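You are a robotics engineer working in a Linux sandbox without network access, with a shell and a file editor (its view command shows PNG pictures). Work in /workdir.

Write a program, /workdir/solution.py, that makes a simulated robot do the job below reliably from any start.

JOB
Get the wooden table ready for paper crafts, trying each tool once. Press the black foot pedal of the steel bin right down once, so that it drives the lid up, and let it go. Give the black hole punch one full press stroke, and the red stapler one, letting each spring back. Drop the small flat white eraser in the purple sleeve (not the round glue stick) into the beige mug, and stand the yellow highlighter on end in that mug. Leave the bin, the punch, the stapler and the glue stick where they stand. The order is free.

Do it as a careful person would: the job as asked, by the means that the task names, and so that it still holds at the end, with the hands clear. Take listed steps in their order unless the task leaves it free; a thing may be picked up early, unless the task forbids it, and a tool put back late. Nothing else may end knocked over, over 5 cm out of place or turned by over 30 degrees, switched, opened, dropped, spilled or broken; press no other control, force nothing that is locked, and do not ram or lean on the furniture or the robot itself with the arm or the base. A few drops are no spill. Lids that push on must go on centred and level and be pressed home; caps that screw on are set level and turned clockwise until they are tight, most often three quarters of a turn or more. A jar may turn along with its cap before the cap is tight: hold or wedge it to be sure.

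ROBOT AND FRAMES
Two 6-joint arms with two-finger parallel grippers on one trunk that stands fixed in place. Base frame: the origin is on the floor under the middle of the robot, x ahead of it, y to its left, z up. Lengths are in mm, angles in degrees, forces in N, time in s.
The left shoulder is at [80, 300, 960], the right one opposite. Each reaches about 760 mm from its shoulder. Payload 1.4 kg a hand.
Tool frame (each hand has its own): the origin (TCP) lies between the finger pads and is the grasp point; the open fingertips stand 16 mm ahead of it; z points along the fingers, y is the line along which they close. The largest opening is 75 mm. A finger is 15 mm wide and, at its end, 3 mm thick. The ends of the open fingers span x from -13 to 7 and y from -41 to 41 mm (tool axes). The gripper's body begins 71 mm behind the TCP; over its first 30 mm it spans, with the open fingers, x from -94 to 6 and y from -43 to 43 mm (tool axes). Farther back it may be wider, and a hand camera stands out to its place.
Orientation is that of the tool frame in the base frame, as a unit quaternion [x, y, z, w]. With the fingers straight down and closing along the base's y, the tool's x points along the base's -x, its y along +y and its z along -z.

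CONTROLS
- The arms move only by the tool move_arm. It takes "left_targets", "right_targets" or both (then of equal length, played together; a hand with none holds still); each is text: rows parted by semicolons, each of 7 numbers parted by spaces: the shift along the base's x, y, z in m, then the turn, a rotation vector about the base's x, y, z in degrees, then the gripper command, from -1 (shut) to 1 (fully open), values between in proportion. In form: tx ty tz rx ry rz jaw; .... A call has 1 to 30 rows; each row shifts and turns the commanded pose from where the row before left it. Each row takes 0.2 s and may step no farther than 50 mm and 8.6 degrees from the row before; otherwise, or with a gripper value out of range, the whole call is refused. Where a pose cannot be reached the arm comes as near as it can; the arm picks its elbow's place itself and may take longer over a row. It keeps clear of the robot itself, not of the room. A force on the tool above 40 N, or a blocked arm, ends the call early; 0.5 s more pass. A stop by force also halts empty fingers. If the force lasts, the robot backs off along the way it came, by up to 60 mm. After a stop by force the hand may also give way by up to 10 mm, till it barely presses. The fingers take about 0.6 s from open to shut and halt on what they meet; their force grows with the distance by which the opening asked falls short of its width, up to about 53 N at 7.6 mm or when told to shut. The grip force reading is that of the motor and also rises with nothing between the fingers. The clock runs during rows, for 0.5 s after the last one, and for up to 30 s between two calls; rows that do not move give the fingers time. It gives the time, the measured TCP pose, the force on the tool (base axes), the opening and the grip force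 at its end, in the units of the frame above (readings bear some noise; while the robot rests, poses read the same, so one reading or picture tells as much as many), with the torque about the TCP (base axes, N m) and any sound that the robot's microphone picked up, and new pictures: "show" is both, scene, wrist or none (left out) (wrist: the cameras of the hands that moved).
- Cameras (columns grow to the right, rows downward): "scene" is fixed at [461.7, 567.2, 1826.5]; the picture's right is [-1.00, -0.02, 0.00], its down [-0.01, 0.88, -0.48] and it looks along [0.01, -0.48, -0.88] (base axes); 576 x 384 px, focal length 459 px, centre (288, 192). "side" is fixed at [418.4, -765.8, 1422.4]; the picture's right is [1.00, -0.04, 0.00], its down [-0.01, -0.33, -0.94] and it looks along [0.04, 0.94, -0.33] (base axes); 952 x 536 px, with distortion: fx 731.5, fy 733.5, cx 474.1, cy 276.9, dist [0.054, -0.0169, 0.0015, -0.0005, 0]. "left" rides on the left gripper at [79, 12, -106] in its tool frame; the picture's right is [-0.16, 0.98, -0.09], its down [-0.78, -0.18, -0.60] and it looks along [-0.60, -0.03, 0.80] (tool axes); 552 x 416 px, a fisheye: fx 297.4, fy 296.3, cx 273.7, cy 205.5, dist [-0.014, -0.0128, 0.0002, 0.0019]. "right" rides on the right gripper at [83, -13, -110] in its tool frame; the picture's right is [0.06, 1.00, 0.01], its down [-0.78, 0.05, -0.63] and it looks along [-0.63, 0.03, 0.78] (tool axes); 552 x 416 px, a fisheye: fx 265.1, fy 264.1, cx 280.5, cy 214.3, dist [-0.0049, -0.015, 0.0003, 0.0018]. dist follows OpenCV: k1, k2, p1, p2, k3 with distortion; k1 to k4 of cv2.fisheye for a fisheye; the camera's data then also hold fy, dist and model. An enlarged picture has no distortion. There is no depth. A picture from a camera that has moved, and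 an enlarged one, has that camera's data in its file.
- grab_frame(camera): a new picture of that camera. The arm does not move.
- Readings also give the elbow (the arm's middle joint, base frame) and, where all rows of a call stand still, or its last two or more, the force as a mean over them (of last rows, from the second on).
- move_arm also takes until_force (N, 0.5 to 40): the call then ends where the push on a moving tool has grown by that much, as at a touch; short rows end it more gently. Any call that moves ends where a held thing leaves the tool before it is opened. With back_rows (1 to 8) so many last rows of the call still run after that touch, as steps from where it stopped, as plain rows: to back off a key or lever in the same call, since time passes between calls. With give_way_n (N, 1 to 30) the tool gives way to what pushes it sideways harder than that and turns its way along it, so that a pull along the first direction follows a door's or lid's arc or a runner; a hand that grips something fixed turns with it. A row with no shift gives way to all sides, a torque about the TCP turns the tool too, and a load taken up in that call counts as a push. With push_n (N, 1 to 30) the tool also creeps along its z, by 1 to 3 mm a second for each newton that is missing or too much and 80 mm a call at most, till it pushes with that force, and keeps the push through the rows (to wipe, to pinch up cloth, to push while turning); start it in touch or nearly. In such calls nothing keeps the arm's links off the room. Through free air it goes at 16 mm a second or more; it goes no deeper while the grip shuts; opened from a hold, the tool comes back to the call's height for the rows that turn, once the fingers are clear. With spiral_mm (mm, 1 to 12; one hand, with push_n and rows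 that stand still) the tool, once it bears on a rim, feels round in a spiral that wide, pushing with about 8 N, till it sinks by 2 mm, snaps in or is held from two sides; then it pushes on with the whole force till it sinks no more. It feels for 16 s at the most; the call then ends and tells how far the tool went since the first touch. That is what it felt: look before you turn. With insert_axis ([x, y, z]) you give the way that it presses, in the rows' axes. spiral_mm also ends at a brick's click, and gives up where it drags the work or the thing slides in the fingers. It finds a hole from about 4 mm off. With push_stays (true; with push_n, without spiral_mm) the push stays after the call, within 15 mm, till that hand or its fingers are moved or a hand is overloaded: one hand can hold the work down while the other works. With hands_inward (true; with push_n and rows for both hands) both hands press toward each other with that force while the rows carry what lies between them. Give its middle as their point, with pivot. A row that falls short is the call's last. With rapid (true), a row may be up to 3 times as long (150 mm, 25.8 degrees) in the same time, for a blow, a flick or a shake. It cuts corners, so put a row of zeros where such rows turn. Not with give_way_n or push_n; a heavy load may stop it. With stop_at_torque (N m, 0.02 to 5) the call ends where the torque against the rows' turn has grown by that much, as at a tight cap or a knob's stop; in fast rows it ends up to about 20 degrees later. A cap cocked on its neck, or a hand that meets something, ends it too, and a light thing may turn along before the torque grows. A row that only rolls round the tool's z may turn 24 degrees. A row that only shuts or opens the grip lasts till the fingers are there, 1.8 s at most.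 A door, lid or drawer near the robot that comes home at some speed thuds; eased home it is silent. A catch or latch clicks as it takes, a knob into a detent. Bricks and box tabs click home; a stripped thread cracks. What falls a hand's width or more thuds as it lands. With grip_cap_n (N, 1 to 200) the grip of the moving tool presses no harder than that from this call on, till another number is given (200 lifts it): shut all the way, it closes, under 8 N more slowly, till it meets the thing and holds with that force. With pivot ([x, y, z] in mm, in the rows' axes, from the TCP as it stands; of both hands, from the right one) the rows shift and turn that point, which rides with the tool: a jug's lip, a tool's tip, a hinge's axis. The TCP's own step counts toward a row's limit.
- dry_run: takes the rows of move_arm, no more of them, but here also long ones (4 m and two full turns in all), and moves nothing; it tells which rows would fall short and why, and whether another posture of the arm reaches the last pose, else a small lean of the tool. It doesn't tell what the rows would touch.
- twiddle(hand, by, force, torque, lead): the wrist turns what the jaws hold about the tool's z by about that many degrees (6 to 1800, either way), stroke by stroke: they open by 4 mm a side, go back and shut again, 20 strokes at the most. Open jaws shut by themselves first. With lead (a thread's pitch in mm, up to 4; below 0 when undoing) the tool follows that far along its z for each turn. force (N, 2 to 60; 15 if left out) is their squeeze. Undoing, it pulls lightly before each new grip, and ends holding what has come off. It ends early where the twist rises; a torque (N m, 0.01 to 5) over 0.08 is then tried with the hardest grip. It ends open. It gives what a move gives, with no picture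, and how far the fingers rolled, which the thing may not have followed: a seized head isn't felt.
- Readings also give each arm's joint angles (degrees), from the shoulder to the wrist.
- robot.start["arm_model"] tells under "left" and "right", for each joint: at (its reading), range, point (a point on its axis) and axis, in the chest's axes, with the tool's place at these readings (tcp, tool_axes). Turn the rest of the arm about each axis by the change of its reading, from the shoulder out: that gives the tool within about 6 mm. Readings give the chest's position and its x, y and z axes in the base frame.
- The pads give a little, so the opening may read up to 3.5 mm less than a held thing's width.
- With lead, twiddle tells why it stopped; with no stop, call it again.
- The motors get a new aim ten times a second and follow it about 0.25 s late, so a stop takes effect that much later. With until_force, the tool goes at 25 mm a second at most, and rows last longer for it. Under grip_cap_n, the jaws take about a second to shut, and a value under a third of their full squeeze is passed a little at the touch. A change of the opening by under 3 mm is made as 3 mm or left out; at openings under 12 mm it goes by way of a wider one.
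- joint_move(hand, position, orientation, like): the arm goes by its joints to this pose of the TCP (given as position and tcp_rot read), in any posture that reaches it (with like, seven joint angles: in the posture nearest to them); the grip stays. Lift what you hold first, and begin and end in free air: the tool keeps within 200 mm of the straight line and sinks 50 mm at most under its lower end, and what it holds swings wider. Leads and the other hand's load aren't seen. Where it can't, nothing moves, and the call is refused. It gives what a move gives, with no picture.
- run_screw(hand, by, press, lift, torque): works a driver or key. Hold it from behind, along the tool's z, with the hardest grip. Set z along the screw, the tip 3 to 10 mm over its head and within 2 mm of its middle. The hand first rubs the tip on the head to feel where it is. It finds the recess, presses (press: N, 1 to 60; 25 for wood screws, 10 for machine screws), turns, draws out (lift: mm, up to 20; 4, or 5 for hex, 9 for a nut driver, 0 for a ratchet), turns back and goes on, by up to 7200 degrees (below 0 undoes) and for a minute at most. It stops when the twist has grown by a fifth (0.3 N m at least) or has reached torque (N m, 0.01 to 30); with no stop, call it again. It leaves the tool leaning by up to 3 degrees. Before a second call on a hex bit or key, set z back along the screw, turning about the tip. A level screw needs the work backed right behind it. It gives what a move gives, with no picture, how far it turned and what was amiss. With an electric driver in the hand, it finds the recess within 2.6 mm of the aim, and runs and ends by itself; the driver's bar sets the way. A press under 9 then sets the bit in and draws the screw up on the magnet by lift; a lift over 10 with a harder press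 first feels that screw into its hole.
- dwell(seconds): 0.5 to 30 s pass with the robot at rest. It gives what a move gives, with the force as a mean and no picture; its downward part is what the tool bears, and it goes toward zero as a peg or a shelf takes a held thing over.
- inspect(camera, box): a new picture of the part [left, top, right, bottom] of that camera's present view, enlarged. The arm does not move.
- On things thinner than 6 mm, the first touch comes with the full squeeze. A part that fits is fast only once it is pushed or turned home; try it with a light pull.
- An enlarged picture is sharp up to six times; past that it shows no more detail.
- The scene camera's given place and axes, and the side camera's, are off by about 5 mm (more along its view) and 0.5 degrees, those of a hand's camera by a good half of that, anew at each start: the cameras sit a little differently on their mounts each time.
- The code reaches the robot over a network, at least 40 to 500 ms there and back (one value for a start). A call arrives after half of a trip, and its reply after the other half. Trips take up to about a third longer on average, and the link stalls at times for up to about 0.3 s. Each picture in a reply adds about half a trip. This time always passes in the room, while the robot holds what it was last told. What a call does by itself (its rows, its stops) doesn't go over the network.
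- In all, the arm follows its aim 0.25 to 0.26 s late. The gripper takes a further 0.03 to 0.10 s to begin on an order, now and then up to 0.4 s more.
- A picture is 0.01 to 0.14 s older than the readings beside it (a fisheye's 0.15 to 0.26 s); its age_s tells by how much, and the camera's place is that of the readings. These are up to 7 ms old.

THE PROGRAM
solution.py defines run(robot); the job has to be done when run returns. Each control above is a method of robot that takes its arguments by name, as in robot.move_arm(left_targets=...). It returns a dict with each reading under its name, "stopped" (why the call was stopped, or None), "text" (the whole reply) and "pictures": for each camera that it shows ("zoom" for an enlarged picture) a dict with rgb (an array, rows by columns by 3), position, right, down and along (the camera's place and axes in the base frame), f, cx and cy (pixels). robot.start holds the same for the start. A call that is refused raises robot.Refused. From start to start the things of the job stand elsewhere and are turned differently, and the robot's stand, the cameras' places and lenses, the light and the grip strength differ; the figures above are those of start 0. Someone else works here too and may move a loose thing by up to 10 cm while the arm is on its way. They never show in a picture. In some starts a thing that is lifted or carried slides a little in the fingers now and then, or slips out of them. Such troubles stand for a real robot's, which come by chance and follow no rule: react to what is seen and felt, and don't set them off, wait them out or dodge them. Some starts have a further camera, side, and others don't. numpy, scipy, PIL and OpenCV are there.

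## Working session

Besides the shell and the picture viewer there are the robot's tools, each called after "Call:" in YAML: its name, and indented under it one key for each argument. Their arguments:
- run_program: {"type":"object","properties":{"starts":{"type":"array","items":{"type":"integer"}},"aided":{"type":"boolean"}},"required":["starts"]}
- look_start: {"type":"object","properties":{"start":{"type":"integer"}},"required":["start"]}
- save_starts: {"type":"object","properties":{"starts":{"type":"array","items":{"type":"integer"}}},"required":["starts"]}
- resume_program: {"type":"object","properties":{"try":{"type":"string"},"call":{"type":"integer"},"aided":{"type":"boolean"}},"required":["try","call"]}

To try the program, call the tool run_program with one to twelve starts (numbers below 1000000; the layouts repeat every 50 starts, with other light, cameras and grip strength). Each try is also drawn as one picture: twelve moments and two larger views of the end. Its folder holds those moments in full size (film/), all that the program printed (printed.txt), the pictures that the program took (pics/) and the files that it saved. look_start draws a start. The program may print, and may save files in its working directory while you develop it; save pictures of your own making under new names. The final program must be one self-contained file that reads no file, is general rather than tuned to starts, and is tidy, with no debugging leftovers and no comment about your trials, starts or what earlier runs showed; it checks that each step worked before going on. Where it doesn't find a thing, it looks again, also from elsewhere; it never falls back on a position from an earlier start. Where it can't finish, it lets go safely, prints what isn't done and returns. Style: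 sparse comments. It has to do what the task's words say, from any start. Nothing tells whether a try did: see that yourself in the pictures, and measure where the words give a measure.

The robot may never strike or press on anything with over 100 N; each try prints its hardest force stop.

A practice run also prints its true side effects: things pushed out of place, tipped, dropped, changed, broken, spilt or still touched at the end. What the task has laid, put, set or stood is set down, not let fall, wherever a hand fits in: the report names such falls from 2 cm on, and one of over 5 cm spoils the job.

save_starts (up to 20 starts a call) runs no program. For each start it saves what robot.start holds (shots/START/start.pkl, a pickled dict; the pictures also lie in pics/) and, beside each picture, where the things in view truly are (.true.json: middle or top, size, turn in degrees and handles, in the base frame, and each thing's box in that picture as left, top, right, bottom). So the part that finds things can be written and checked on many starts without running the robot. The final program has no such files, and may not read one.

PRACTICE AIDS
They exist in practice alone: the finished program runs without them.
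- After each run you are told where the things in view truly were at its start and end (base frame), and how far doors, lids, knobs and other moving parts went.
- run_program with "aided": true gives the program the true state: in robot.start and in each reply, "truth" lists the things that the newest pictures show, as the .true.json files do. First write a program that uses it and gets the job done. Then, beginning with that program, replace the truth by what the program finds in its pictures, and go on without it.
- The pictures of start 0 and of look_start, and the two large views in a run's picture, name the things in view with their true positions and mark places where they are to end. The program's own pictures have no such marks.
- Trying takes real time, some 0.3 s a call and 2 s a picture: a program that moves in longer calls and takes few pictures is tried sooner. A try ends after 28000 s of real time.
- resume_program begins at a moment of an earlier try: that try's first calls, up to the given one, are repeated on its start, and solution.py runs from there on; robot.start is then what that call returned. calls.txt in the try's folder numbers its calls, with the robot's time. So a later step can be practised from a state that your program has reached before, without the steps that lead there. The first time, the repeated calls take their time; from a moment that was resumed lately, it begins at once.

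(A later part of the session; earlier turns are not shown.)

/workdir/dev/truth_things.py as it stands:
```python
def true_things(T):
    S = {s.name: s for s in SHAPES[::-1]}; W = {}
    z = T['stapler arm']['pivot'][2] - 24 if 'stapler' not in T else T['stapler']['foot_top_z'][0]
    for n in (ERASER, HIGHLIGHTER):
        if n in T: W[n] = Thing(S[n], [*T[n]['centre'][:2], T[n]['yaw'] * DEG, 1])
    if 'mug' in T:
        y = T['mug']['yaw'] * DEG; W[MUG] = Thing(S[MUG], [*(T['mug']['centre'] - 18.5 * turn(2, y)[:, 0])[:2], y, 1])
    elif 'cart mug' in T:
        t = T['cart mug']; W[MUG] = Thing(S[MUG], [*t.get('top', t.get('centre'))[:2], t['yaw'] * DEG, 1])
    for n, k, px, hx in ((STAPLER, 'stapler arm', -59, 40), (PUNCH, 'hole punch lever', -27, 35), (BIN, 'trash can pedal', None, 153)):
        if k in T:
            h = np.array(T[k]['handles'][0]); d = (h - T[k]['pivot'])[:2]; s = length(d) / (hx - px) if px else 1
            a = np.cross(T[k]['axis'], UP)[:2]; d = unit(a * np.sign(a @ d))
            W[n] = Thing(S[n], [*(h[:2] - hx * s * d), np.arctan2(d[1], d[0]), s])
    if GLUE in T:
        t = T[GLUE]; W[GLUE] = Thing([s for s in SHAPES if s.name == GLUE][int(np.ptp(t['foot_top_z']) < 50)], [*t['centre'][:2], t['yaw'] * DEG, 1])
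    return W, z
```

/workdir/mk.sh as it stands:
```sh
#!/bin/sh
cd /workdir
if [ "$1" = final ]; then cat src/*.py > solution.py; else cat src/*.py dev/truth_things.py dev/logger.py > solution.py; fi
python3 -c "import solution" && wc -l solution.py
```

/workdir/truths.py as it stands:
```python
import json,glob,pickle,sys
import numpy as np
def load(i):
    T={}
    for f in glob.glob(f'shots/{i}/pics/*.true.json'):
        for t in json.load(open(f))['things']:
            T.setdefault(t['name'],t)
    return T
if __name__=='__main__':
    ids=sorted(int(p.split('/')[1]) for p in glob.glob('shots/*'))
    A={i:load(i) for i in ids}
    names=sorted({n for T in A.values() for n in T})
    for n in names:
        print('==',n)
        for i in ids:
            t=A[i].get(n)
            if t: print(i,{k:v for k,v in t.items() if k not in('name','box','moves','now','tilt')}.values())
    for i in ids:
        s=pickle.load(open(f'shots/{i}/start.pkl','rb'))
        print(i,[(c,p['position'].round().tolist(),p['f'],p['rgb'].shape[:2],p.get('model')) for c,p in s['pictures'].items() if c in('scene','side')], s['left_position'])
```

```bash
cd /workdir && cat src/55_plans.py; cat mont.py; cat dev/logger.py; cat dev/ed.py
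```

```text
# Choosing how the hands go about each step.

Lever = namedtuple('Lever', 'spots z stroke drift slope leeway')
LEVERS = {BIN: Lever([(155, 0), (155, -24), (155, 24)], 44, 27, 2, 0, (12, 14)),
          PUNCH: Lever([(33, 0), (33, -18), (33, 18), (33, -34), (33, 34)], 67, 17, 8, .14, (11, 11)),
          STAPLER: Lever([(33, 0)], 60, 15, 4, 0, (11, 8))}
PRESS_FORCE = 26
GRASP_PLAY = 28
RELEASE_OPENING = {ERASER: 31, HIGHLIGHTER: 33}
END_GRIP = {ERASER: 0, HIGHLIGHTER: 46}
BANKS = {ERASER: range(-15, 16, 5), HIGHLIGHTER: range(-30, 31, 5)}
SKEWS = {GRASP_PLAY: (-20, -10, 0, 10, 20), GRASP_PLAY + 24: (-58, -50, -40, -30, 30, 40, 50, 58)}


class Plan(namedtuple('Plan', 'cost arm thing offsets turns hold opening direct', defaults=[None] * 5 + [0, True])):
    """Tool poses about a thing, from where the hand waits to where it acts."""

    def goal(self, table):
        return self.thing.point(table) + self.offsets[-1]

    def way(self, table):
        places = self.thing.point(table) + self.offsets
        if self.arm.slack(self.arm.joints(places, self.turns)).min() < -6:
            raise Trouble(f'the way is out of reach of the {self.arm.side} arm')
        return self.arm.nearest_joints(places, self.turns)


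class Hold(namedtuple('Hold', 'name middle angle')):
    """Where a thing lies between the fingers: its middle in the tool frame, and its axis from x toward z."""

    @property
    def axis(self):
        return turn(1, -self.angle)[:, 0]

    def changed(self, swing, slide):
        return Hold(self.name, turn(1, -swing) @ (self.middle + slide * self.axis), self.angle + swing)

    def balls(self):
        size = SIZES[self.name]
        centres = self.middle + np.linspace(-.5, .5, 8)[:, None] * (size.length - size.width) * self.axis
        return np.c_[centres, np.full(8, size.width / 2 + 1)]


def tilt(R):
    return np.arccos(np.clip(-R[..., 2, 2], -1, 1)) / DEG


def cheapest(plans):
    return min(plans, key=lambda plan: plan.cost, default=Plan(np.inf))


def pinches(name, insets, leans, banks, skews):
    """Ways to pinch a lying thing with the fingertips on the table, in its frame: poses, holds and their costs."""
    size = SIZES[name]
    flip, inset, lean, bank, skew = grid((0, 180), insets, leans, banks, skews).T
    R = turn(2, (flip + skew) * DEG) @ turn(0, bank * DEG) @ turn(1, -lean * DEG) @ turn(0, np.pi)
    tips = grid((-5, 3), (-size.width / 2 - 3, size.width / 2 + 3), TIP[2:])
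    depth = (size.height / 2 + (R[:, 2] @ tips.T).min(1)) / R[:, 2, 2]
    p = size.height / 2 * UP - inset[:, None] * turn(2, flip * DEG)[:, :, 0] - depth[:, None] * R[:, :, 2]
    offsets = p + np.multiply.outer([60, 22, 0], unit(UP - R[:, :, 2]))
    middles = depth[:, None] * UP + inset[:, None] * turn(1, -lean * DEG)[:, :, 0]
    holds = [Hold(name, middle, angle) for middle, angle in zip(middles, lean * DEG)]
    span = (size.width + FINGER_WIDTH * abs(np.sin(skew * DEG))) / np.cos(skew * DEG)
    escape = np.maximum(span * abs(np.sin(bank * DEG)) - size.height / 2, 0)
    return offsets, R, holds, bank ** 2 / 12 + skew ** 2 / 16 + lean ** 2 / 150 + 25 * escape ** 2


class Planner:
    def __init__(self, scene):
        self.scene = scene
        self.in_mug = []

    def obstacles(self, arm, but=None):
        blocks = TRUNK + self.scene.blocks(but)
        blocks += [Block(other.root[0] + 80, other.root[1], 0, 230, 70, 50, 2000)
                   for other in self.scene.arms if other is not arm]
        if BIN not in self.scene.things:
            blocks.append(Block(*arm.root[:2], 0, 5000, 5000, 5000, 2000, 5000 - 410))
        return blocks

    def press(self, name, setback=0):
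        scene, thing, lever = self.scene, self.scene.things[name], LEVERS[name]
        origin, axes = thing.frame(scene.table)
        handle, *rest = thing.blocks(scene.table)
        plans = []
        for arm, (x, y) in itertools.product(scene.arms, lever.spots):
            spot = axes @ [x - setback, y, lever.z - 2 * lever.slope * setback]
            R = arm.orientations(origin + spot)
            R = R[tilt(R) < 82]
            p = spot + 2 * UP - R @ (TIP - [0, 0, 3]) + 5 * np.clip(5 * R[:, 2:, 0], -1, 1) * R[:, :, 0]
            pressed = p + lever.drift * axes[:, 0] - (lever.stroke + 6) * UP
            offsets = np.array([p + 30 * UP - 35 * R[:, :, 2], p + 14 * UP, p, pressed])
            ways = arm.joints(origin + offsets, R)
            strained = arm.strained(ways[-1], -PRESS_FORCE * UP)
            blocks = self.obstacles(arm, name) + [block for block in rest if block.top > handle.top]
            cost = arm.awkwardness(ways, blocks, 0, touched=[scene.table_block()])
            cost += arm.awkwardness(ways[2:3], [], 0, touched=[handle._replace(top=scene.table + spot[2] - 5)]) / 2
            lag = angle_between(arm.pose(strained)[1], R) / DEG
            cost += tilt(R) / 2 + 3 * np.maximum(tilt(R) - 70, 0) + lag + np.maximum(lag - 48, 0) + y ** 2 / 120
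            cost[arm.slack(strained) < 1] = np.inf
            i = cost.argmin()
            astride = abs(R[i, :, 1] @ axes[:, 1]) > .7 and abs(R[i, 2, 1]) < .12
            plans.append(Plan(cost[i], arm, thing, offsets[:3, i], R[i], opening=12 * astride))
        return cheapest(plans)

    def pinch_costs(self, arm, name, places, offsets, R, play):
        """How awkward each pinch is for the thing lying at each place."""
        yaws = turn(2, places[:, 2])
        origins = np.c_[places[:, :2], np.full(len(places), self.scene.table)]
        ways = arm.joints(origins[:, None] + np.einsum('pij,snj->spni', yaws, offsets), yaws[:, None] @ R)
        cost = arm.awkwardness(ways.reshape(len(offsets), -1, 6), self.obstacles(arm, name), SIZES[name].width + play,
                               touched=[self.scene.table_block()])
        return cost.reshape(len(places), len(R))

    def grasps(self, name, insets):
        """The best grasp for each arm and lean, the cheapest first."""
        thing = self.scene.things[name]
        yaw = turn(2, thing.place[2])

        def grasp(arm, lean, play):
            offsets, R, holds, cost = pinches(name, insets, [lean], BANKS[name], SKEWS[play])
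            cost += self.pinch_costs(arm, name, thing.place[None], offsets, R, play)[0]
            i = cost.argmin()
            return Plan(cost[i], arm, thing, offsets[:, i] @ yaw.T, yaw @ R[i], holds[i], SIZES[name].width + play)

        plans = [cheapest(grasp(arm, lean, play) for play in SKEWS)
                 for arm, lean in itertools.product(self.scene.arms, range(-50, 51, 10))]
        return sorted((plan for plan in plans if np.isfinite(plan.cost)), key=lambda plan: plan.cost)

    def pick(self, name, detour):
        """A grasp to take the thing to the mug or, if that is worth the detour, to lay it more handily first."""
        plans = [plan._replace(cost=plan.cost + self.deliver(plan.arm, plan.hold).cost)
                 for plan in self.grasps(name, [END_GRIP[name]])]
        if cheapest(plans).cost > detour + 30:
            plans += [plan._replace(cost=plan.cost / 2 + self.lay(plan.arm, plan.hold).cost + detour, direct=False)
                      for plan in self.grasps(name, np.array([0, -1, 1]) * SIZES[name].length / 4)[:4]]
        return cheapest(plans)

    def lay(self, arm, hold):
        """Lays the held thing down among the other things, where it can be taken up well for the mug."""
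        name, scene = hold.name, self.scene
        hull = ConvexHull(np.vstack(scene.on_table)[:, :2])
        places = grid(*(np.arange(low, high, 25) for low, high in zip(hull.min_bound, hull.max_bound)),
                      np.arange(0, 180, 20) * DEG)
        along = np.multiply.outer(np.linspace(-.5, .5, 5) * SIZES[name].length, turn(2, places[:, 2])[:, :, 0])
        points = np.c_[places[:, :2], np.full(len(places), scene.table)] + along
        inside = (points[1:4, :, :2] @ hull.equations[:, :2].T + hull.equations[:, 2]).max((0, 2)) < 5
        free = np.min([block.footprint().gap(points) for block in scene.blocks(but=name)], (0, 1)) > 35
        places = places[inside & free & (length(places[:, :2] - arm.root[:2]) < 620)]
        if not len(places):
            return Plan(np.inf)
        afterwards = np.full(len(places), 500.)
        for other, lean in itertools.product(scene.arms, (-20, 0, 10, 20, 30)):
            offsets, R, holds, cost = pinches(name, [END_GRIP[name]], [lean], (-14, -7, 0, 7, 14), [0])
            cost += self.deliver(other, holds[2]).cost
            if np.isfinite(cost).any():
                cost = cost + self.pinch_costs(other, name, places, offsets, R, GRASP_PLAY)
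                afterwards = np.minimum(afterwards, cost.min(1))
        inset = hold.middle[0] / np.cos(hold.angle)
        offsets, R, _, cost = pinches(name, [inset], [hold.angle / DEG], BANKS[name], [0])
        now = scene.things[name].place if name in scene.things else arm.pose(arm.q)[0]
        cost = cost / 4 + self.pinch_costs(arm, name, places, offsets, R, GRASP_PLAY) / 2
        cost += (afterwards + length(places[:, :2] - now[:2]) / 15)[:, None]
        place, i = np.unravel_index(cost.argmin(), cost.shape)
        yaw = turn(2, places[place, 2])
        return Plan(cost[place, i], arm, Thing(None, [*places[place], 1]), offsets[:, i] @ yaw.T, yaw @ R[i], hold)

    def deliver(self, arm, hold):
        if MUG not in self.scene.things:
            return Plan(np.inf)
        return self.drop(arm, hold) if hold.name == ERASER else self.stand(arm, hold)

    def drop(self, arm, hold):
        """Holds the eraser low in the mug and to one side, so that the middle stays free."""
        R = arm.orientations(self.scene.things[MUG].point(self.scene.table))
        steepness = abs(R[:, 2] @ hold.axis)
        waiting = (MUG_RIM + 40 + 25 * steepness)[:, None] * UP
        sideways = np.multiply.outer([0, .4, 1], R[:, :, 1] * [1, 1, 0])
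        plans = []
        for depth, aside in [(14, 12), (14, -12), (4, 12), (4, -12), (0, 0), (-12, 0), (-24, 0)]:
            heights = np.array(np.broadcast_arrays(waiting, (MUG_RIM - depth + 6) * UP, (MUG_RIM - depth) * UP))
            offsets = heights + aside * sideways - R @ hold.middle
            cost = 40 - depth - 3.5 * abs(aside) + tilt(R) / 4 + 25 * steepness ** 8 + 60 * R[:, 2, 1] ** 2
            plans.append(self.into_mug(arm, hold, offsets, np.array([R] * 3), cost, hold.balls()))
        return cheapest(plans)

    def footings(self, ups):
        """For each lean of the highlighter, two places for its foot from which it can't topple far, and their costs."""
        feet, lean = disc_grid(29, 4) @ np.eye(2, 3), np.arccos(ups[:, 2:])
        falls = (ups * [1, 1, 0])[:, None] + 3.5 * DEG * CIRCLE[::3]
        rocks_back = length(falls)[..., None] < 8 * DEG
        ahead = unit(np.where(rocks_back, -falls, falls)) @ feet.T
        resting = np.arctan((np.sqrt(ahead ** 2 + 36 ** 2 - length(feet) ** 2) - ahead) / (MUG_RIM - MUG_FLOOR)) / DEG
        toppling = np.clip(length(falls) / DEG / 4 - .75, .1, 1)
        cost = (toppling[..., None] * resting ** 2).mean(1) / 25 + (lean / DEG) ** 2 / 40 + length(feet) ** 2 / 120
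        for block in self.in_mug:
            cost += np.clip(18 - block.gap(feet), 0, 14) ** 2 / 4
        at_rim = length(feet[:, :2] + (MUG_RIM * ups[:, :2] / ups[:, 2:])[:, None])
        costs = np.stack([cost + np.maximum(at_rim - limit, 0) ** 2 / 8 for limit in (20, 29)], 1)
        heights = MUG_FLOOR + SIZES[HIGHLIGHTER].width / 2 * np.sin(lean)
        return feet[costs.argmin(-1)] + heights[..., None] * UP, costs.min(-1)

    def stand(self, arm, hold):
        """Holds the highlighter upright in the mug with its end on the floor; far out, the hand tips on its way."""
        mug = self.scene.things[MUG].point(self.scene.table)
        end = hold.middle + SIZES[HIGHLIGHTER].length / 2 * hold.axis
        leans = Rotation.from_rotvec(np.r_[disc_grid(3, 2), disc_grid(33, 5.5)] @ np.eye(2, 3) * DEG).as_matrix()
        feet, costs = self.footings(leans[:, :, 2])
        R = leans[:, None] @ turn(2, np.arange(0, 360, 15) * DEG) @ turn(1, hold.angle + np.pi / 2)
        lean, choice, yaw = np.nonzero(arm.slack(arm.joints(mug + feet[:, :, None] - R[:, None] @ end, R[:, None])) > 0)
        foot, cost, R = feet[lean, choice], costs[lean, choice], R[lean, yaw]
        heights = np.array([1, .7, .4, .12, 0])[:, None, None]
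        plans = []
        for tipping in (0, 15):
            turns = Rotation.from_rotvec(np.outer(heights * tipping * DEG, unit(np.cross(mug - arm.root, UP))))
            turns = turns.as_matrix()[:, None] @ R
            offsets = (1 - heights ** 2 / 2) * foot + heights * (MUG_RIM + 24) * UP - turns @ end
            plans.append(self.into_mug(arm, hold, offsets, turns, cost + tipping / 2, NOTHING))
        return cheapest(plans)

    def into_mug(self, arm, hold, offsets, turns, cost, load):
        if not len(cost):
            return Plan(np.inf)
        mug = self.scene.things[MUG]
        ways = arm.joints(mug.point(self.scene.table) + offsets[[0, -1]], turns[[0, -1]])
        blocks = self.obstacles(arm, hold.name) + [self.scene.table_block()]
        cost = cost + arm.awkwardness(ways, blocks, RELEASE_OPENING[hold.name], load)
        i = cost.argmin()
        return Plan(cost[i], arm, mug, offsets[:, i], turns[:, i], hold)


import cv2,numpy as np,sys
def mont(ims,out,cols=3,w=552,h=416):
    T=[]
    for im in ims:
        if isinstance(im,str): im=cv2.imread(im)
        s=min(w/im.shape[1],h/im.shape[0]);im=cv2.resize(im,None,fx=s,fy=s,interpolation=cv2.INTER_AREA if s<1 else cv2.INTER_CUBIC)[:h,:w]
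        c=np.zeros((h,w,3),np.uint8);c[:im.shape[0],:im.shape[1]]=im;T.append(c)
    while len(T)%cols:T.append(np.zeros((h,w,3),np.uint8))
    cv2.imwrite(out,np.vstack([np.hstack(T[i:i+cols]) for i in range(0,len(T),cols)]))
if __name__=='__main__':
    mont(sys.argv[5:],sys.argv[1],*map(int,sys.argv[2:5]))


import pickle, traceback
NO_SIDE = False
LOG = dict(views=[], truth={}, notes=[])
np.set_printoptions(precision=1, suppress=True, linewidth=190)
def note(*a):
    LOG['notes'].append(f"[{LOG.get('calls', 0)}|{len(LOG['views']) - 2}] " + ' '.join(map(str, a)))
def hook(cls, name, before=None, after=None):
    f = getattr(cls, name)
    def g(*a, **k):
        if before: before(*a, **k)
        r = f(*a, **k)
        if after: after(r, *a, **k)
        return r
    setattr(cls, name, g)
def _view(self, camera, picture):
    pic = dict(picture); pic['rgb'] = cv2.imencode('.png', picture['rgb'])[1]
    LOG['views'].append((camera, pic, [(a.reading.copy(), a.opening) for a in self.arms], dict(LOG['truth']), len(self.views), list(self.things), LOG.get('hold')))
hook(Scene, 'add_view', _view)
def _err(sc, n):
    try:
        W, z = true_things(LOG['truth']); d = sc.things[n].place - W[n].place
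        return f'err({d[0]:.0f},{d[1]:.0f},{sc.table - z:.0f},{(d[2] / DEG + 180) % 360 - 180:.0f})'
    except KeyError: return ''
hook(Scene, 'find', None, lambda r, s, n, *a: note('find', n, r and s.things[n].place, _err(s, n)))
hook(Workshop, 'all_in_place', None, lambda r, s, a, n, **k: note('in place', n, r, {k[:3]: s.scene.votes(k) for k in s.scene.things}, _err(s.scene, n)))
def _plan(p, s, n, *a):
    R = np.reshape(p.turns, (-1, 3, 3))[-1]; LOG['plan'] = p; LOG['scene'] = s.scene; LOG['hold'] = p.hold and tuple(p.hold)
    note('plan', n, p.arm.side, f'cost {p.cost:.0f} tilt {tilt(R):.0f} bank {np.arcsin(R[2, 1]) / DEG:.0f}', p.hold and round(p.hold.angle / DEG), p.direct, p.way(s.scene.table)[-1] / DEG)
hook(Workshop, 'approach', None, _plan)
def _moved(r, a, *x, **k):
    p = LOG.get('plan')
    if not p or p.arm is not a: return
    P, R = a.pose(a.q); d = P - p.goal(LOG['scene'].table)
    if length(d) > 60: return
    n = p.thing.shape.name; T = LOG['truth']; key = {BIN: 'trash can pedal', PUNCH: 'hole punch lever', STAPLER: 'stapler arm'}.get(n)
    R0 = np.reshape(p.turns, (-1, 3, 3))[-1]
    extra = (T.get(key, {}).get('now'), T.get('trash can lid', {}).get('now') if n == BIN else '', f"F={np.array(LOG.get('forces', [])[1:])}") if key else ()
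    note('   at', d @ turn(2, p.thing.place[2]), f'rot {angle_between(R, R0) / DEG:.0f} lag {angle_between(R, a.pose(a.aim)[1]) / DEG:.0f} aimz {a.pose(a.aim)[0][2] - P[2]:.0f} open {a.opening}', LOG['last'].get(a.side + '_ft_force'), *extra, LOG['last'].get('sound', ''))
    LOG['forces'] = []
hook(Arm, 'follow', None, _moved)
hook(Arm, 'rest', None, _moved)
hook(Arm, 'strained', lambda a, q, f: q.ndim == 1 and LOG.setdefault('forces', []).append(round(-f[2], 1)))
hook(Workshop, 'still_there', None, lambda r, s, a, n: r or note('GONE', n))
def _inhand(r, s, a, h):
    p, R = a.pose(a.q); T = LOG['truth']; e = ''
    if h.name in T and 'mug' in T:
        W, z = true_things(T); e = (T[h.name]['centre'] + np.r_[(s.things[MUG].place - W[MUG].place)[:2], s.table - z] - p) @ R
    note('in hand', h.name, h.middle, round(h.angle / DEG), '->', r.middle, round(r.angle / DEG), 'true', e)
hook(Scene, 'in_hand', None, _inhand)
def _floor(r, s, v, n):
    T = LOG['truth']; e = ''
    if n in T and 'mug' in T: e = np.r_[T[n]['centre'][:2] - true_things(T)[0][MUG].place[:2], T[n]['yaw'] % 360]
    note('on floor', np.r_[r[:2], r[2] / DEG], 'true', e, 'eye', v.eye - s.things[MUG].point(s.table))
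hook(Scene, 'on_mug_floor', None, _floor)
hook(Scene, 'shows_in_mug', None, lambda r, s, v, n: note('shows', n, r))
hook(Workshop, 'bear_down', None, lambda r, s, p, t, a, d: note('depths', p.thing.shape.name, '' if r else 'SLID', np.array(d[2:])))
hook(Workshop, 'lay_down', lambda s: (note('LAY'), LOG.pop('plan', 0)))
hook(Trouble, '__init__', lambda s, *a: note('TROUBLE', *a))

class Spy:
    def __init__(s, r):
        if NO_SIDE: r.start['pictures'].pop('side', 0)
        s.r = r; s.start = r.start; s.Refused = r.Refused; s.note(r.start); LOG['start'] = r.start; LOG['calls'] = 0
    def note(s, reply):
        LOG['calls'] = LOG.get('calls', 0) + 1
        for t in reply.get('truth') or []:
            o = LOG['truth'].get(t['name'])
            if o and 'size' in t and 'centre' in t and length(np.subtract(t['centre'], o['centre'])) > 1.5: note('      truth', t['name'], o['centre'], '->', t['centre'], t['yaw'], t['tilt'], t['foot_top_z'])
            LOG['truth'][t['name']] = t
        odd = [l for l in reply.get('text', '').split('\n') if l and not l.startswith(('left_', 'right_', 'chest', 'clock', 'taken')) and 'joints allow' not in l]
        if odd: note('ODD', *odd)
        LOG['last'] = reply
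        return reply
    def __getattr__(s, k):
        return lambda **kw: s.note(getattr(s.r, k)(**kw))

_run = run
def run(robot):
    try: _run(Spy(robot))
    except Exception: traceback.print_exc(limit=-3); note(traceback.format_exc())
    finally:
        LOG.pop('plan', 0); LOG.pop('scene', 0)
        pickle.dump(LOG, open('log.pkl', 'wb')); open('notes.txt', 'w').write('\n'.join(LOG['notes']) + '\n')
def _letgo(s, p, into=None):
    if into and p.hold.name == HIGHLIGHTER:
        up = -p.turns @ p.hold.axis; end = p.hold.middle + 61 * p.hold.axis
        note('STAND lean', up[-1, :2] / DEG, 'at top', up[0, :2] / DEG, 'foot', p.offsets[-1] + p.turns[-1] @ end, 'closing', p.turns[-1][:, 1], 'mug', p.thing.place[:2], 'holds', round(p.hold.angle / DEG), round(s.held.hold.angle / DEG))
hook(Workshop, 'let_go', _letgo)
def sub(f,a,b,n=1):
    s=open(f).read();assert a in s,(f,a);open(f,'w').write(s.replace(a,b) if n==0 else s.replace(a,b,n))
def between(f,a,b,new):
    s=open(f).read();i=s.index(a);j=s.index(b,i+1) if b else len(s);open(f,'w').write(s[:i]+new+s[j:])
```

```bash
cd /workdir && python3 mont.py view/m420.png 4 480 362 runs/042_start420/pics/{122_left,129_left,131_zoom,135_left}.png runs/042_start436/pics/{151_left,158_left,159_zoom,164_left}.png
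```

```text
(no output)
```

View /workdir/view/m420.png

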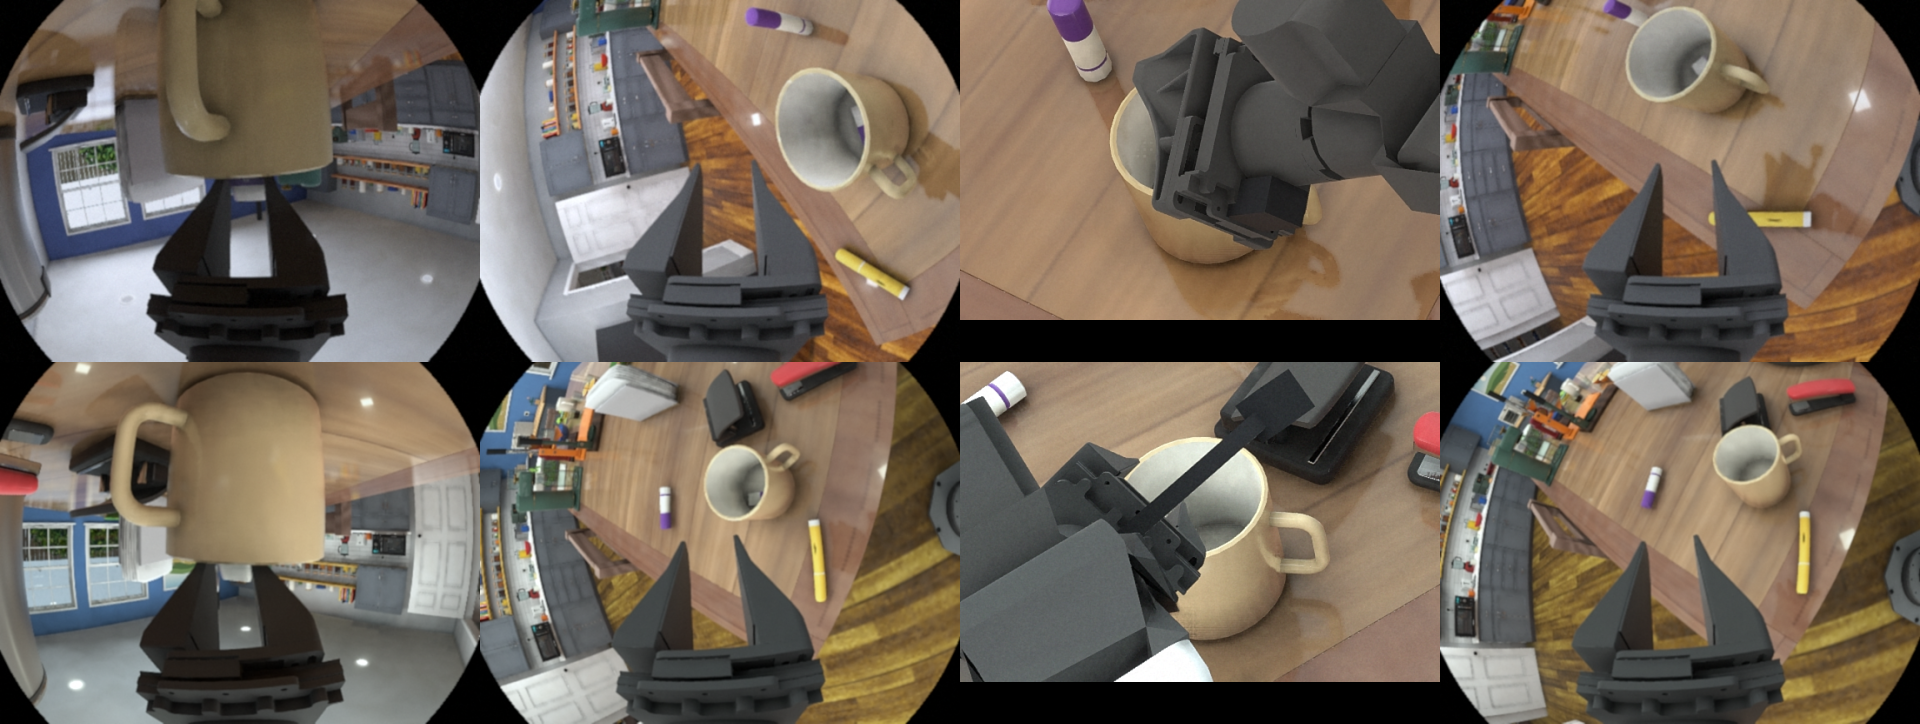

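```bash
cd /workdir && cat dev/lab.py | head -70; python3 - <<'E'
import json,numpy as np
for s,m,ps in ((420,(728,297),('129_left','135_left','131_zoom')),(436,(695,164),('158_left','164_left','159_zoom'))):
    for p in ps:
        j=json.load(open(f'runs/042_start{s}/pics/{p}.json')); e=np.array(j['position']); d=e-np.r_[m,905]
        print(s,p,d.round(), 'hidden',(np.hypot(*d[:2])-44)*95/(d[2]-95))
E
sed -n 108,128p runs/042_start420/calls.txt | cut -c1-220
```

```text
import os;os.environ['OMP_NUM_THREADS']=os.environ['OPENBLAS_NUM_THREADS']='1'
import sys,glob,pickle,time,types;sys.path[:0]=['.','dev']
for _f in sorted(glob.glob('src/*.py')): exec(compile(open(_f).read(),_f,'exec'))
cv2.setNumThreads(1)
from mont import mont
from truths import load
np.set_printoptions(precision=1,suppress=True,linewidth=190)
exec(open('dev/truth_things.py').read())
def rebuild(path,upto=None):
    L=pickle.load(open(path+'/log.pkl','rb'));r=types.SimpleNamespace(start=L['start'])
    arms=[Arm(r,s) for s in('left','right')];sc=Scene(arms)
    if L['views'][0][0]=='left': L['views']=L['views'][2:]
    for a in arms: sc.add_view(a.side,L['start']['pictures'][a.side])
    sc.forget_views()
    for e in L['views'][:upto]: feed(sc,e)
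    return sc,L
def feed(sc,e):
    cam,pic,st=e[:3]
    for a,(q,o) in zip(sc.arms,st): a.reading,a.opening=q,o
    pic=dict(pic);pic['rgb']=cv2.imdecode(pic['rgb'],1);v=sc.add_view(cam,pic);v.rgb=pic['rgb'];return v
def draw(sc,v,things=None,k=1):
    im=cv2.resize(v.rgb[...,::-1],None,fx=k,fy=k,interpolation=cv2.INTER_CUBIC)
    m=cv2.resize(np.isnan(v.blind).astype(np.uint8),None,fx=k,fy=k)>0;im[m]=im[m]//2+np.uint8([60,0,0])
    for t in things or sc.things.values():
        if not sc.in_view(v,t): continue
        o=v.outline(t.shape,*t.frame(sc.table));c=v.contrast(o,sc.blind_to(v,t),3)[0]
        for u,cc in zip(v.project(o.points),c):
            if np.isfinite(cc): cv2.circle(im,tuple(((u+.5)*k-.5).round().astype(int).tolist()),k-1,(0,255,0) if cc>.5 else (255,0,255),-1)
    return im
def errors(sc,T):
    W,z=true_things(T);o=[f'z{sc.table-z:+.0f}']
    for n in NEEDED+[GLUE,NAPKINS]:
        t=sc.things.get(n)
        if t is None: o.append(n[:4]+':NONE');continue
        vd=[sc.verdict(v,t) for v in sc.views];s=f'+{vd.count(1)}'+(f'-{vd.count(-1)}' if -1 in vd else '')
        if n in W:
            d=t.place-W[n].place;a=(d[2]/DEG+180)%360-180
            o.append(f'{n[:4]}{s}({d[0]:.0f},{d[1]:.0f},{a:.0f})'+('!!' if length(d[:2])>15 or abs(a)>8 and n!=GLUE else ''))
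        else: o.append(n[:4]+s)
    return ' '.join(o)
def replay(path,upto):
    sc,L=rebuild(path,0);V=L['views'];n=max(i for i,v in enumerate(V) if not v[5])+1
    for e in V[:n]: feed(sc,e)
    for k in NEEDED+[GLUE,NAPKINS]: sc.find(k)
    sc.fit(sc.views,sc.things.values())
    for e in V[n:upto]:
        for k in list(sc.things):
            if k not in e[5]: del sc.things[k]
        for k in e[5]:
            if k not in sc.things: sc.find(k)
        if e[4]==0: sc.forget_views()
        v=feed(sc,e);sc.fit([v],sc.things.values())
    return sc,L
def crop(sc,v,t,r=60,out=300):
    c=v.project(t.point(sc.table,z=t.shape.spots[0].z));h=r/v.grain(t.point(sc.table));k=out/2/h
    M=np.array([[k,0,out/2-k*c[0]],[0,k,out/2-k*c[1]]]);im=cv2.warpAffine(np.ascontiguousarray(v.rgb[...,::-1]),M,(out,out),flags=cv2.INTER_CUBIC)
    o=v.outline(t.shape,*t.frame(sc.table));bl=sc.blind_to(v,t);cc=v.contrast(o,bl,3)[0]
    for u,x in zip(v.project(o.points),cc):
        cv2.circle(im,tuple((M@np.r_[u,1]).round().astype(int).tolist()),1,(255,0,0) if not np.isfinite(x) else (0,255,0) if x>.5 else (255,0,255),-1)
    g=grade(cc[o.parts==0]);cv2.putText(im,f'{v.station[0]} {g[0]:.2f} {g[1]:.2f} {grade(cc)[1]:.2f} v{sc.verdict(v,t)} {sc.verdict(v,t,8)}',(3,14),0,.45,(0,255,255),1)
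    return im
420 129_left [-74. -95. 250.] hidden 46.991053248990966
420 135_left [-147.   17.  271.] hidden 55.913524933247665
420 131_zoom [-428.  286.  926.] hidden 53.84621695299003
436 158_left [-176.    9.  348.] hidden 49.76223163045916
436 164_left [-156.  137.  365.] hidden 57.354439465808696
436 159_zoom [-573.  185.  868.] hidden 68.59846821955242
108 180.1 s dwell
109 180.4 s grab_frame
110 180.9 s inspect
111 181.3 s inspect
112 183.5 s move_arm
113 184.8 s dwell
114 185.1 s grab_frame
115 187.0 s move_arm
116 188.3 s dwell
117 188.6 s grab_frame
118 189.1 s grab_frame
119 189.8 s grab_frame
120 194.5 s move_arm
121 195.9 s dwell
122 196.1 s grab_frame
123 196.7 s inspect
124 197.1 s inspect
125 200.9 s move_arm
126 202.2 s dwell
127 202.4 s grab_frame
128 206.5 s move_arm
```

```bash
cd /workdir && sed -n 72,122p runs/042_start430/calls.txt | cut -c1-200
```

```text
72 117.4 s move_arm
73 118.7 s move_arm
74 119.9 s move_arm
75 123.9 s move_arm
76 125.9 s move_arm
77 127.1 s dwell
78 127.2 s grab_frame
79 127.6 s grab_frame
80 129.5 s move_arm
81 130.5 s move_arm
82 131.3 s move_arm
83 132.2 s move_arm
84 133.0 s move_arm
85 133.1 s grab_frame
86 134.3 s move_arm
87 135.5 s move_arm
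88 136.6 s move_arm
89 137.6 s move_arm
90 138.8 s move_arm
91 140.1 s move_arm
92 141.1 s move_arm
93 142.3 s move_arm
94 143.4 s move_arm
95 146.0 s move_arm
96 147.6 s dwell
97 153.1 s move_arm
98 168.7 s move_arm
99 171.4 s move_arm
100 172.6 s dwell
101 172.8 s grab_frame
102 173.2 s grab_frame
103 174.9 s move_arm
104 176.3 s move_arm
105 177.1 s move_arm
106 177.3 s grab_frame
107 178.6 s move_arm
108 179.5 s move_arm
109 180.3 s move_arm
110 181.1 s move_arm
111 182.0 s move_arm
112 183.6 s move_arm
113 185.5 s move_arm
114 189.3 s move_arm
115 190.5 s dwell
116 190.6 s grab_frame
117 191.1 s grab_frame
118 192.9 s move_arm
119 194.0 s move_arm
120 194.1 s grab_frame
121 194.3 s grab_frame
122 195.6 s move_arm
```

```bash
cd /workdir && python3 mont.py view/m430.png 4 480 362 runs/042_start430/pics/{075_right,076_scene,082_right,096_right,097_scene,103_right}.png && ./mk.sh && ls runs/042_start431/film
```

```text
1598 solution.py
00_0s.png
01_18s.png
02_58s.png
03_82s.png
04_106s.png
05_130s.png
06_154s.png
07_208s.png
08_246s.png
09_279s.png
10_310s.png
11_350s.png
```

View /workdir/view/m430.png

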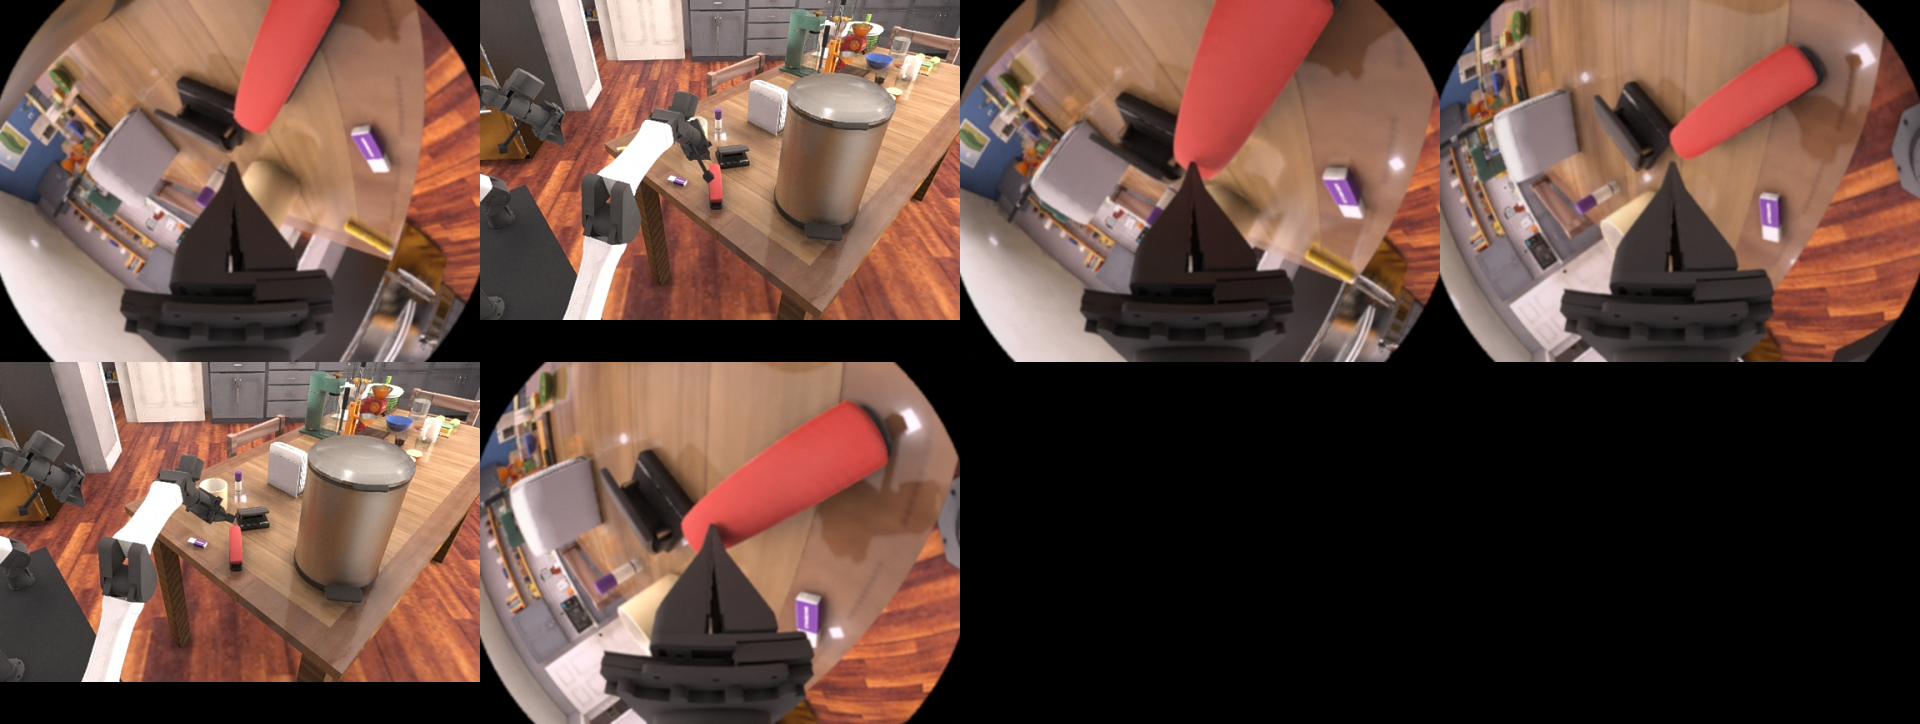

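Call:
run_program:
  starts: [430,431]
  aided: true

```text
start 430: the program ran to its end; ended at 259 s after 165 calls; force stops 1, the hardest at 40 N; side effects: none; picture: runs/043_start430/film.png
truly, at the start (base frame, mm): trash can pedal middle [704.0, -402.0, 944.0], turned to -0.0 degrees (shut 0.0, open 6.0); hole punch lever middle [759.0, 15.0, 960.0], turned to -0.0 degrees (shut 0.0, open 16.0); stapler arm middle [609.0, -68.0, 949.0], turned to -0.0 degrees (shut 0.0, open 9.0); eraser middle [545.0, 50.0, 911.0], turned 116.0 degrees; cart mug top [716.0, 183.0, 910.0], turned 54.0 degrees; highlighter middle [529.0, 308.0, 914.0], turned -29.0 degrees; stapler middle [610.0, -67.0, 922.0], turned -127.0 degrees; mug middle [726.0, 198.0, 955.0], turned 54.0 degrees; trash can middle [813.0, -299.0, 1078.0], turned -47.0 degrees
truly, at the end (base frame, mm): trash can pedal middle [704.0, -402.0, 944.0], turned to -0.0 degrees (shut 0.0, open 6.0); hole punch lever middle [760.0, 16.0, 960.0], turned to -0.0 degrees (shut 0.0, open 16.0); stapler arm middle [610.0, -68.0, 949.0], turned to -0.0 degrees (shut 0.0, open 9.0); eraser middle [722.0, 167.0, 916.0], turned -151.0 degrees; cart mug top [716.0, 183.0, 910.0], turned 54.0 degrees; highlighter middle [710.0, 194.0, 971.0], turned -179.0 degrees; stapler middle [611.0, -67.0, 922.0], turned -128.0 degrees
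truly, parts that move: trash can pedal turns from 0 (shut) to 6 (open) degrees: -0 at the start, -0 to 6.5 on the way, -0 at the end; hole punch lever turns from 0 (shut) to 16 (open) degrees: -0 at the start, -0 to 16 on the way, -0 at the end; stapler arm turns from 0 (shut) to 9 (open) degrees: -0 at the start, -0 to 9 on the way, -0 at the end; trash can lid turns from 0 (shut) to 94 (open) degrees: -0 at the start, -0 to 8.7 on the way, -0 at the end
the right arm stopped in row 13 (right hand): the force on the tool passed its limit at 40 N (the readings are from after the stop); the commanded pose is now the measured one
the stapler went down by only 7 mm
Done.

start 431: the program ran to its end; ended at 237 s after 151 calls; force stops 0; side effects: none; picture: runs/043_start431/film.png
truly, at the start (base frame, mm): trash can pedal middle [522.0, -346.0, 932.0], turned to -0.0 degrees (shut 0.0, open 6.0); hole punch lever middle [698.0, -4.0, 951.0], turned to -0.0 degrees (shut 0.0, open 16.0); stapler arm middle [545.0, -50.0, 937.0], turned to -0.0 degrees (shut 0.0, open 9.0); eraser middle [503.0, 84.0, 899.0], turned -37.0 degrees; cart mug top [622.0, 131.0, 898.0], turned 23.0 degrees; highlighter middle [608.0, 323.0, 902.0], turned 80.0 degrees; mug middle [639.0, 138.0, 943.0], turned 23.0 degrees; stapler middle [546.0, -48.0, 910.0], turned -134.0 degrees; trash can middle [668.0, -312.0, 1066.0], turned -77.0 degrees; glue stick middle [807.0, 165.0, 938.0], turned 126.0 degrees; hole punch middle [707.0, -9.0, 912.0], turned -117.0 degrees
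truly, at the end (base frame, mm): trash can pedal middle [522.0, -346.0, 932.0], turned to -0.0 degrees (shut 0.0, open 6.0); hole punch lever middle [699.0, -4.0, 951.0], turned to -0.0 degrees (shut 0.0, open 16.0); stapler arm middle [545.0, -50.0, 937.0], turned to -0.0 degrees (shut 0.0, open 9.0); eraser middle [634.0, 136.0, 904.0], turned -68.0 degrees; cart mug top [622.0, 131.0, 898.0], turned 23.0 degrees; highlighter middle [622.0, 135.0, 950.0], turned 8.0 degrees; stapler middle [546.0, -48.0, 910.0], turned -134.0 degrees; trash can middle [668.0, -312.0, 1066.0], turned -77.0 degrees; mug middle [639.0, 138.0, 943.0], turned 23.0 degrees; trash can lid middle [667.0, -312.0, 1256.0], turned to -0.0 degrees (shut 0.0, open 94.0)
truly, parts that move: trash can pedal turns from 0 (shut) to 6 (open) degrees: -0 at the start, -0 to 6.5 on the way, -0 at the end; hole punch lever turns from 0 (shut) to 16 (open) degrees: -0 at the start, -0 to 16 on the way, -0 at the end; stapler arm turns from 0 (shut) to 9 (open) degrees: -0 at the start, -0 to 9 on the way, -0 at the end; trash can lid turns from 0 (shut) to 94 (open) degrees: -0 at the start, -0 to 20 on the way, -0 at the end
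Done.
```

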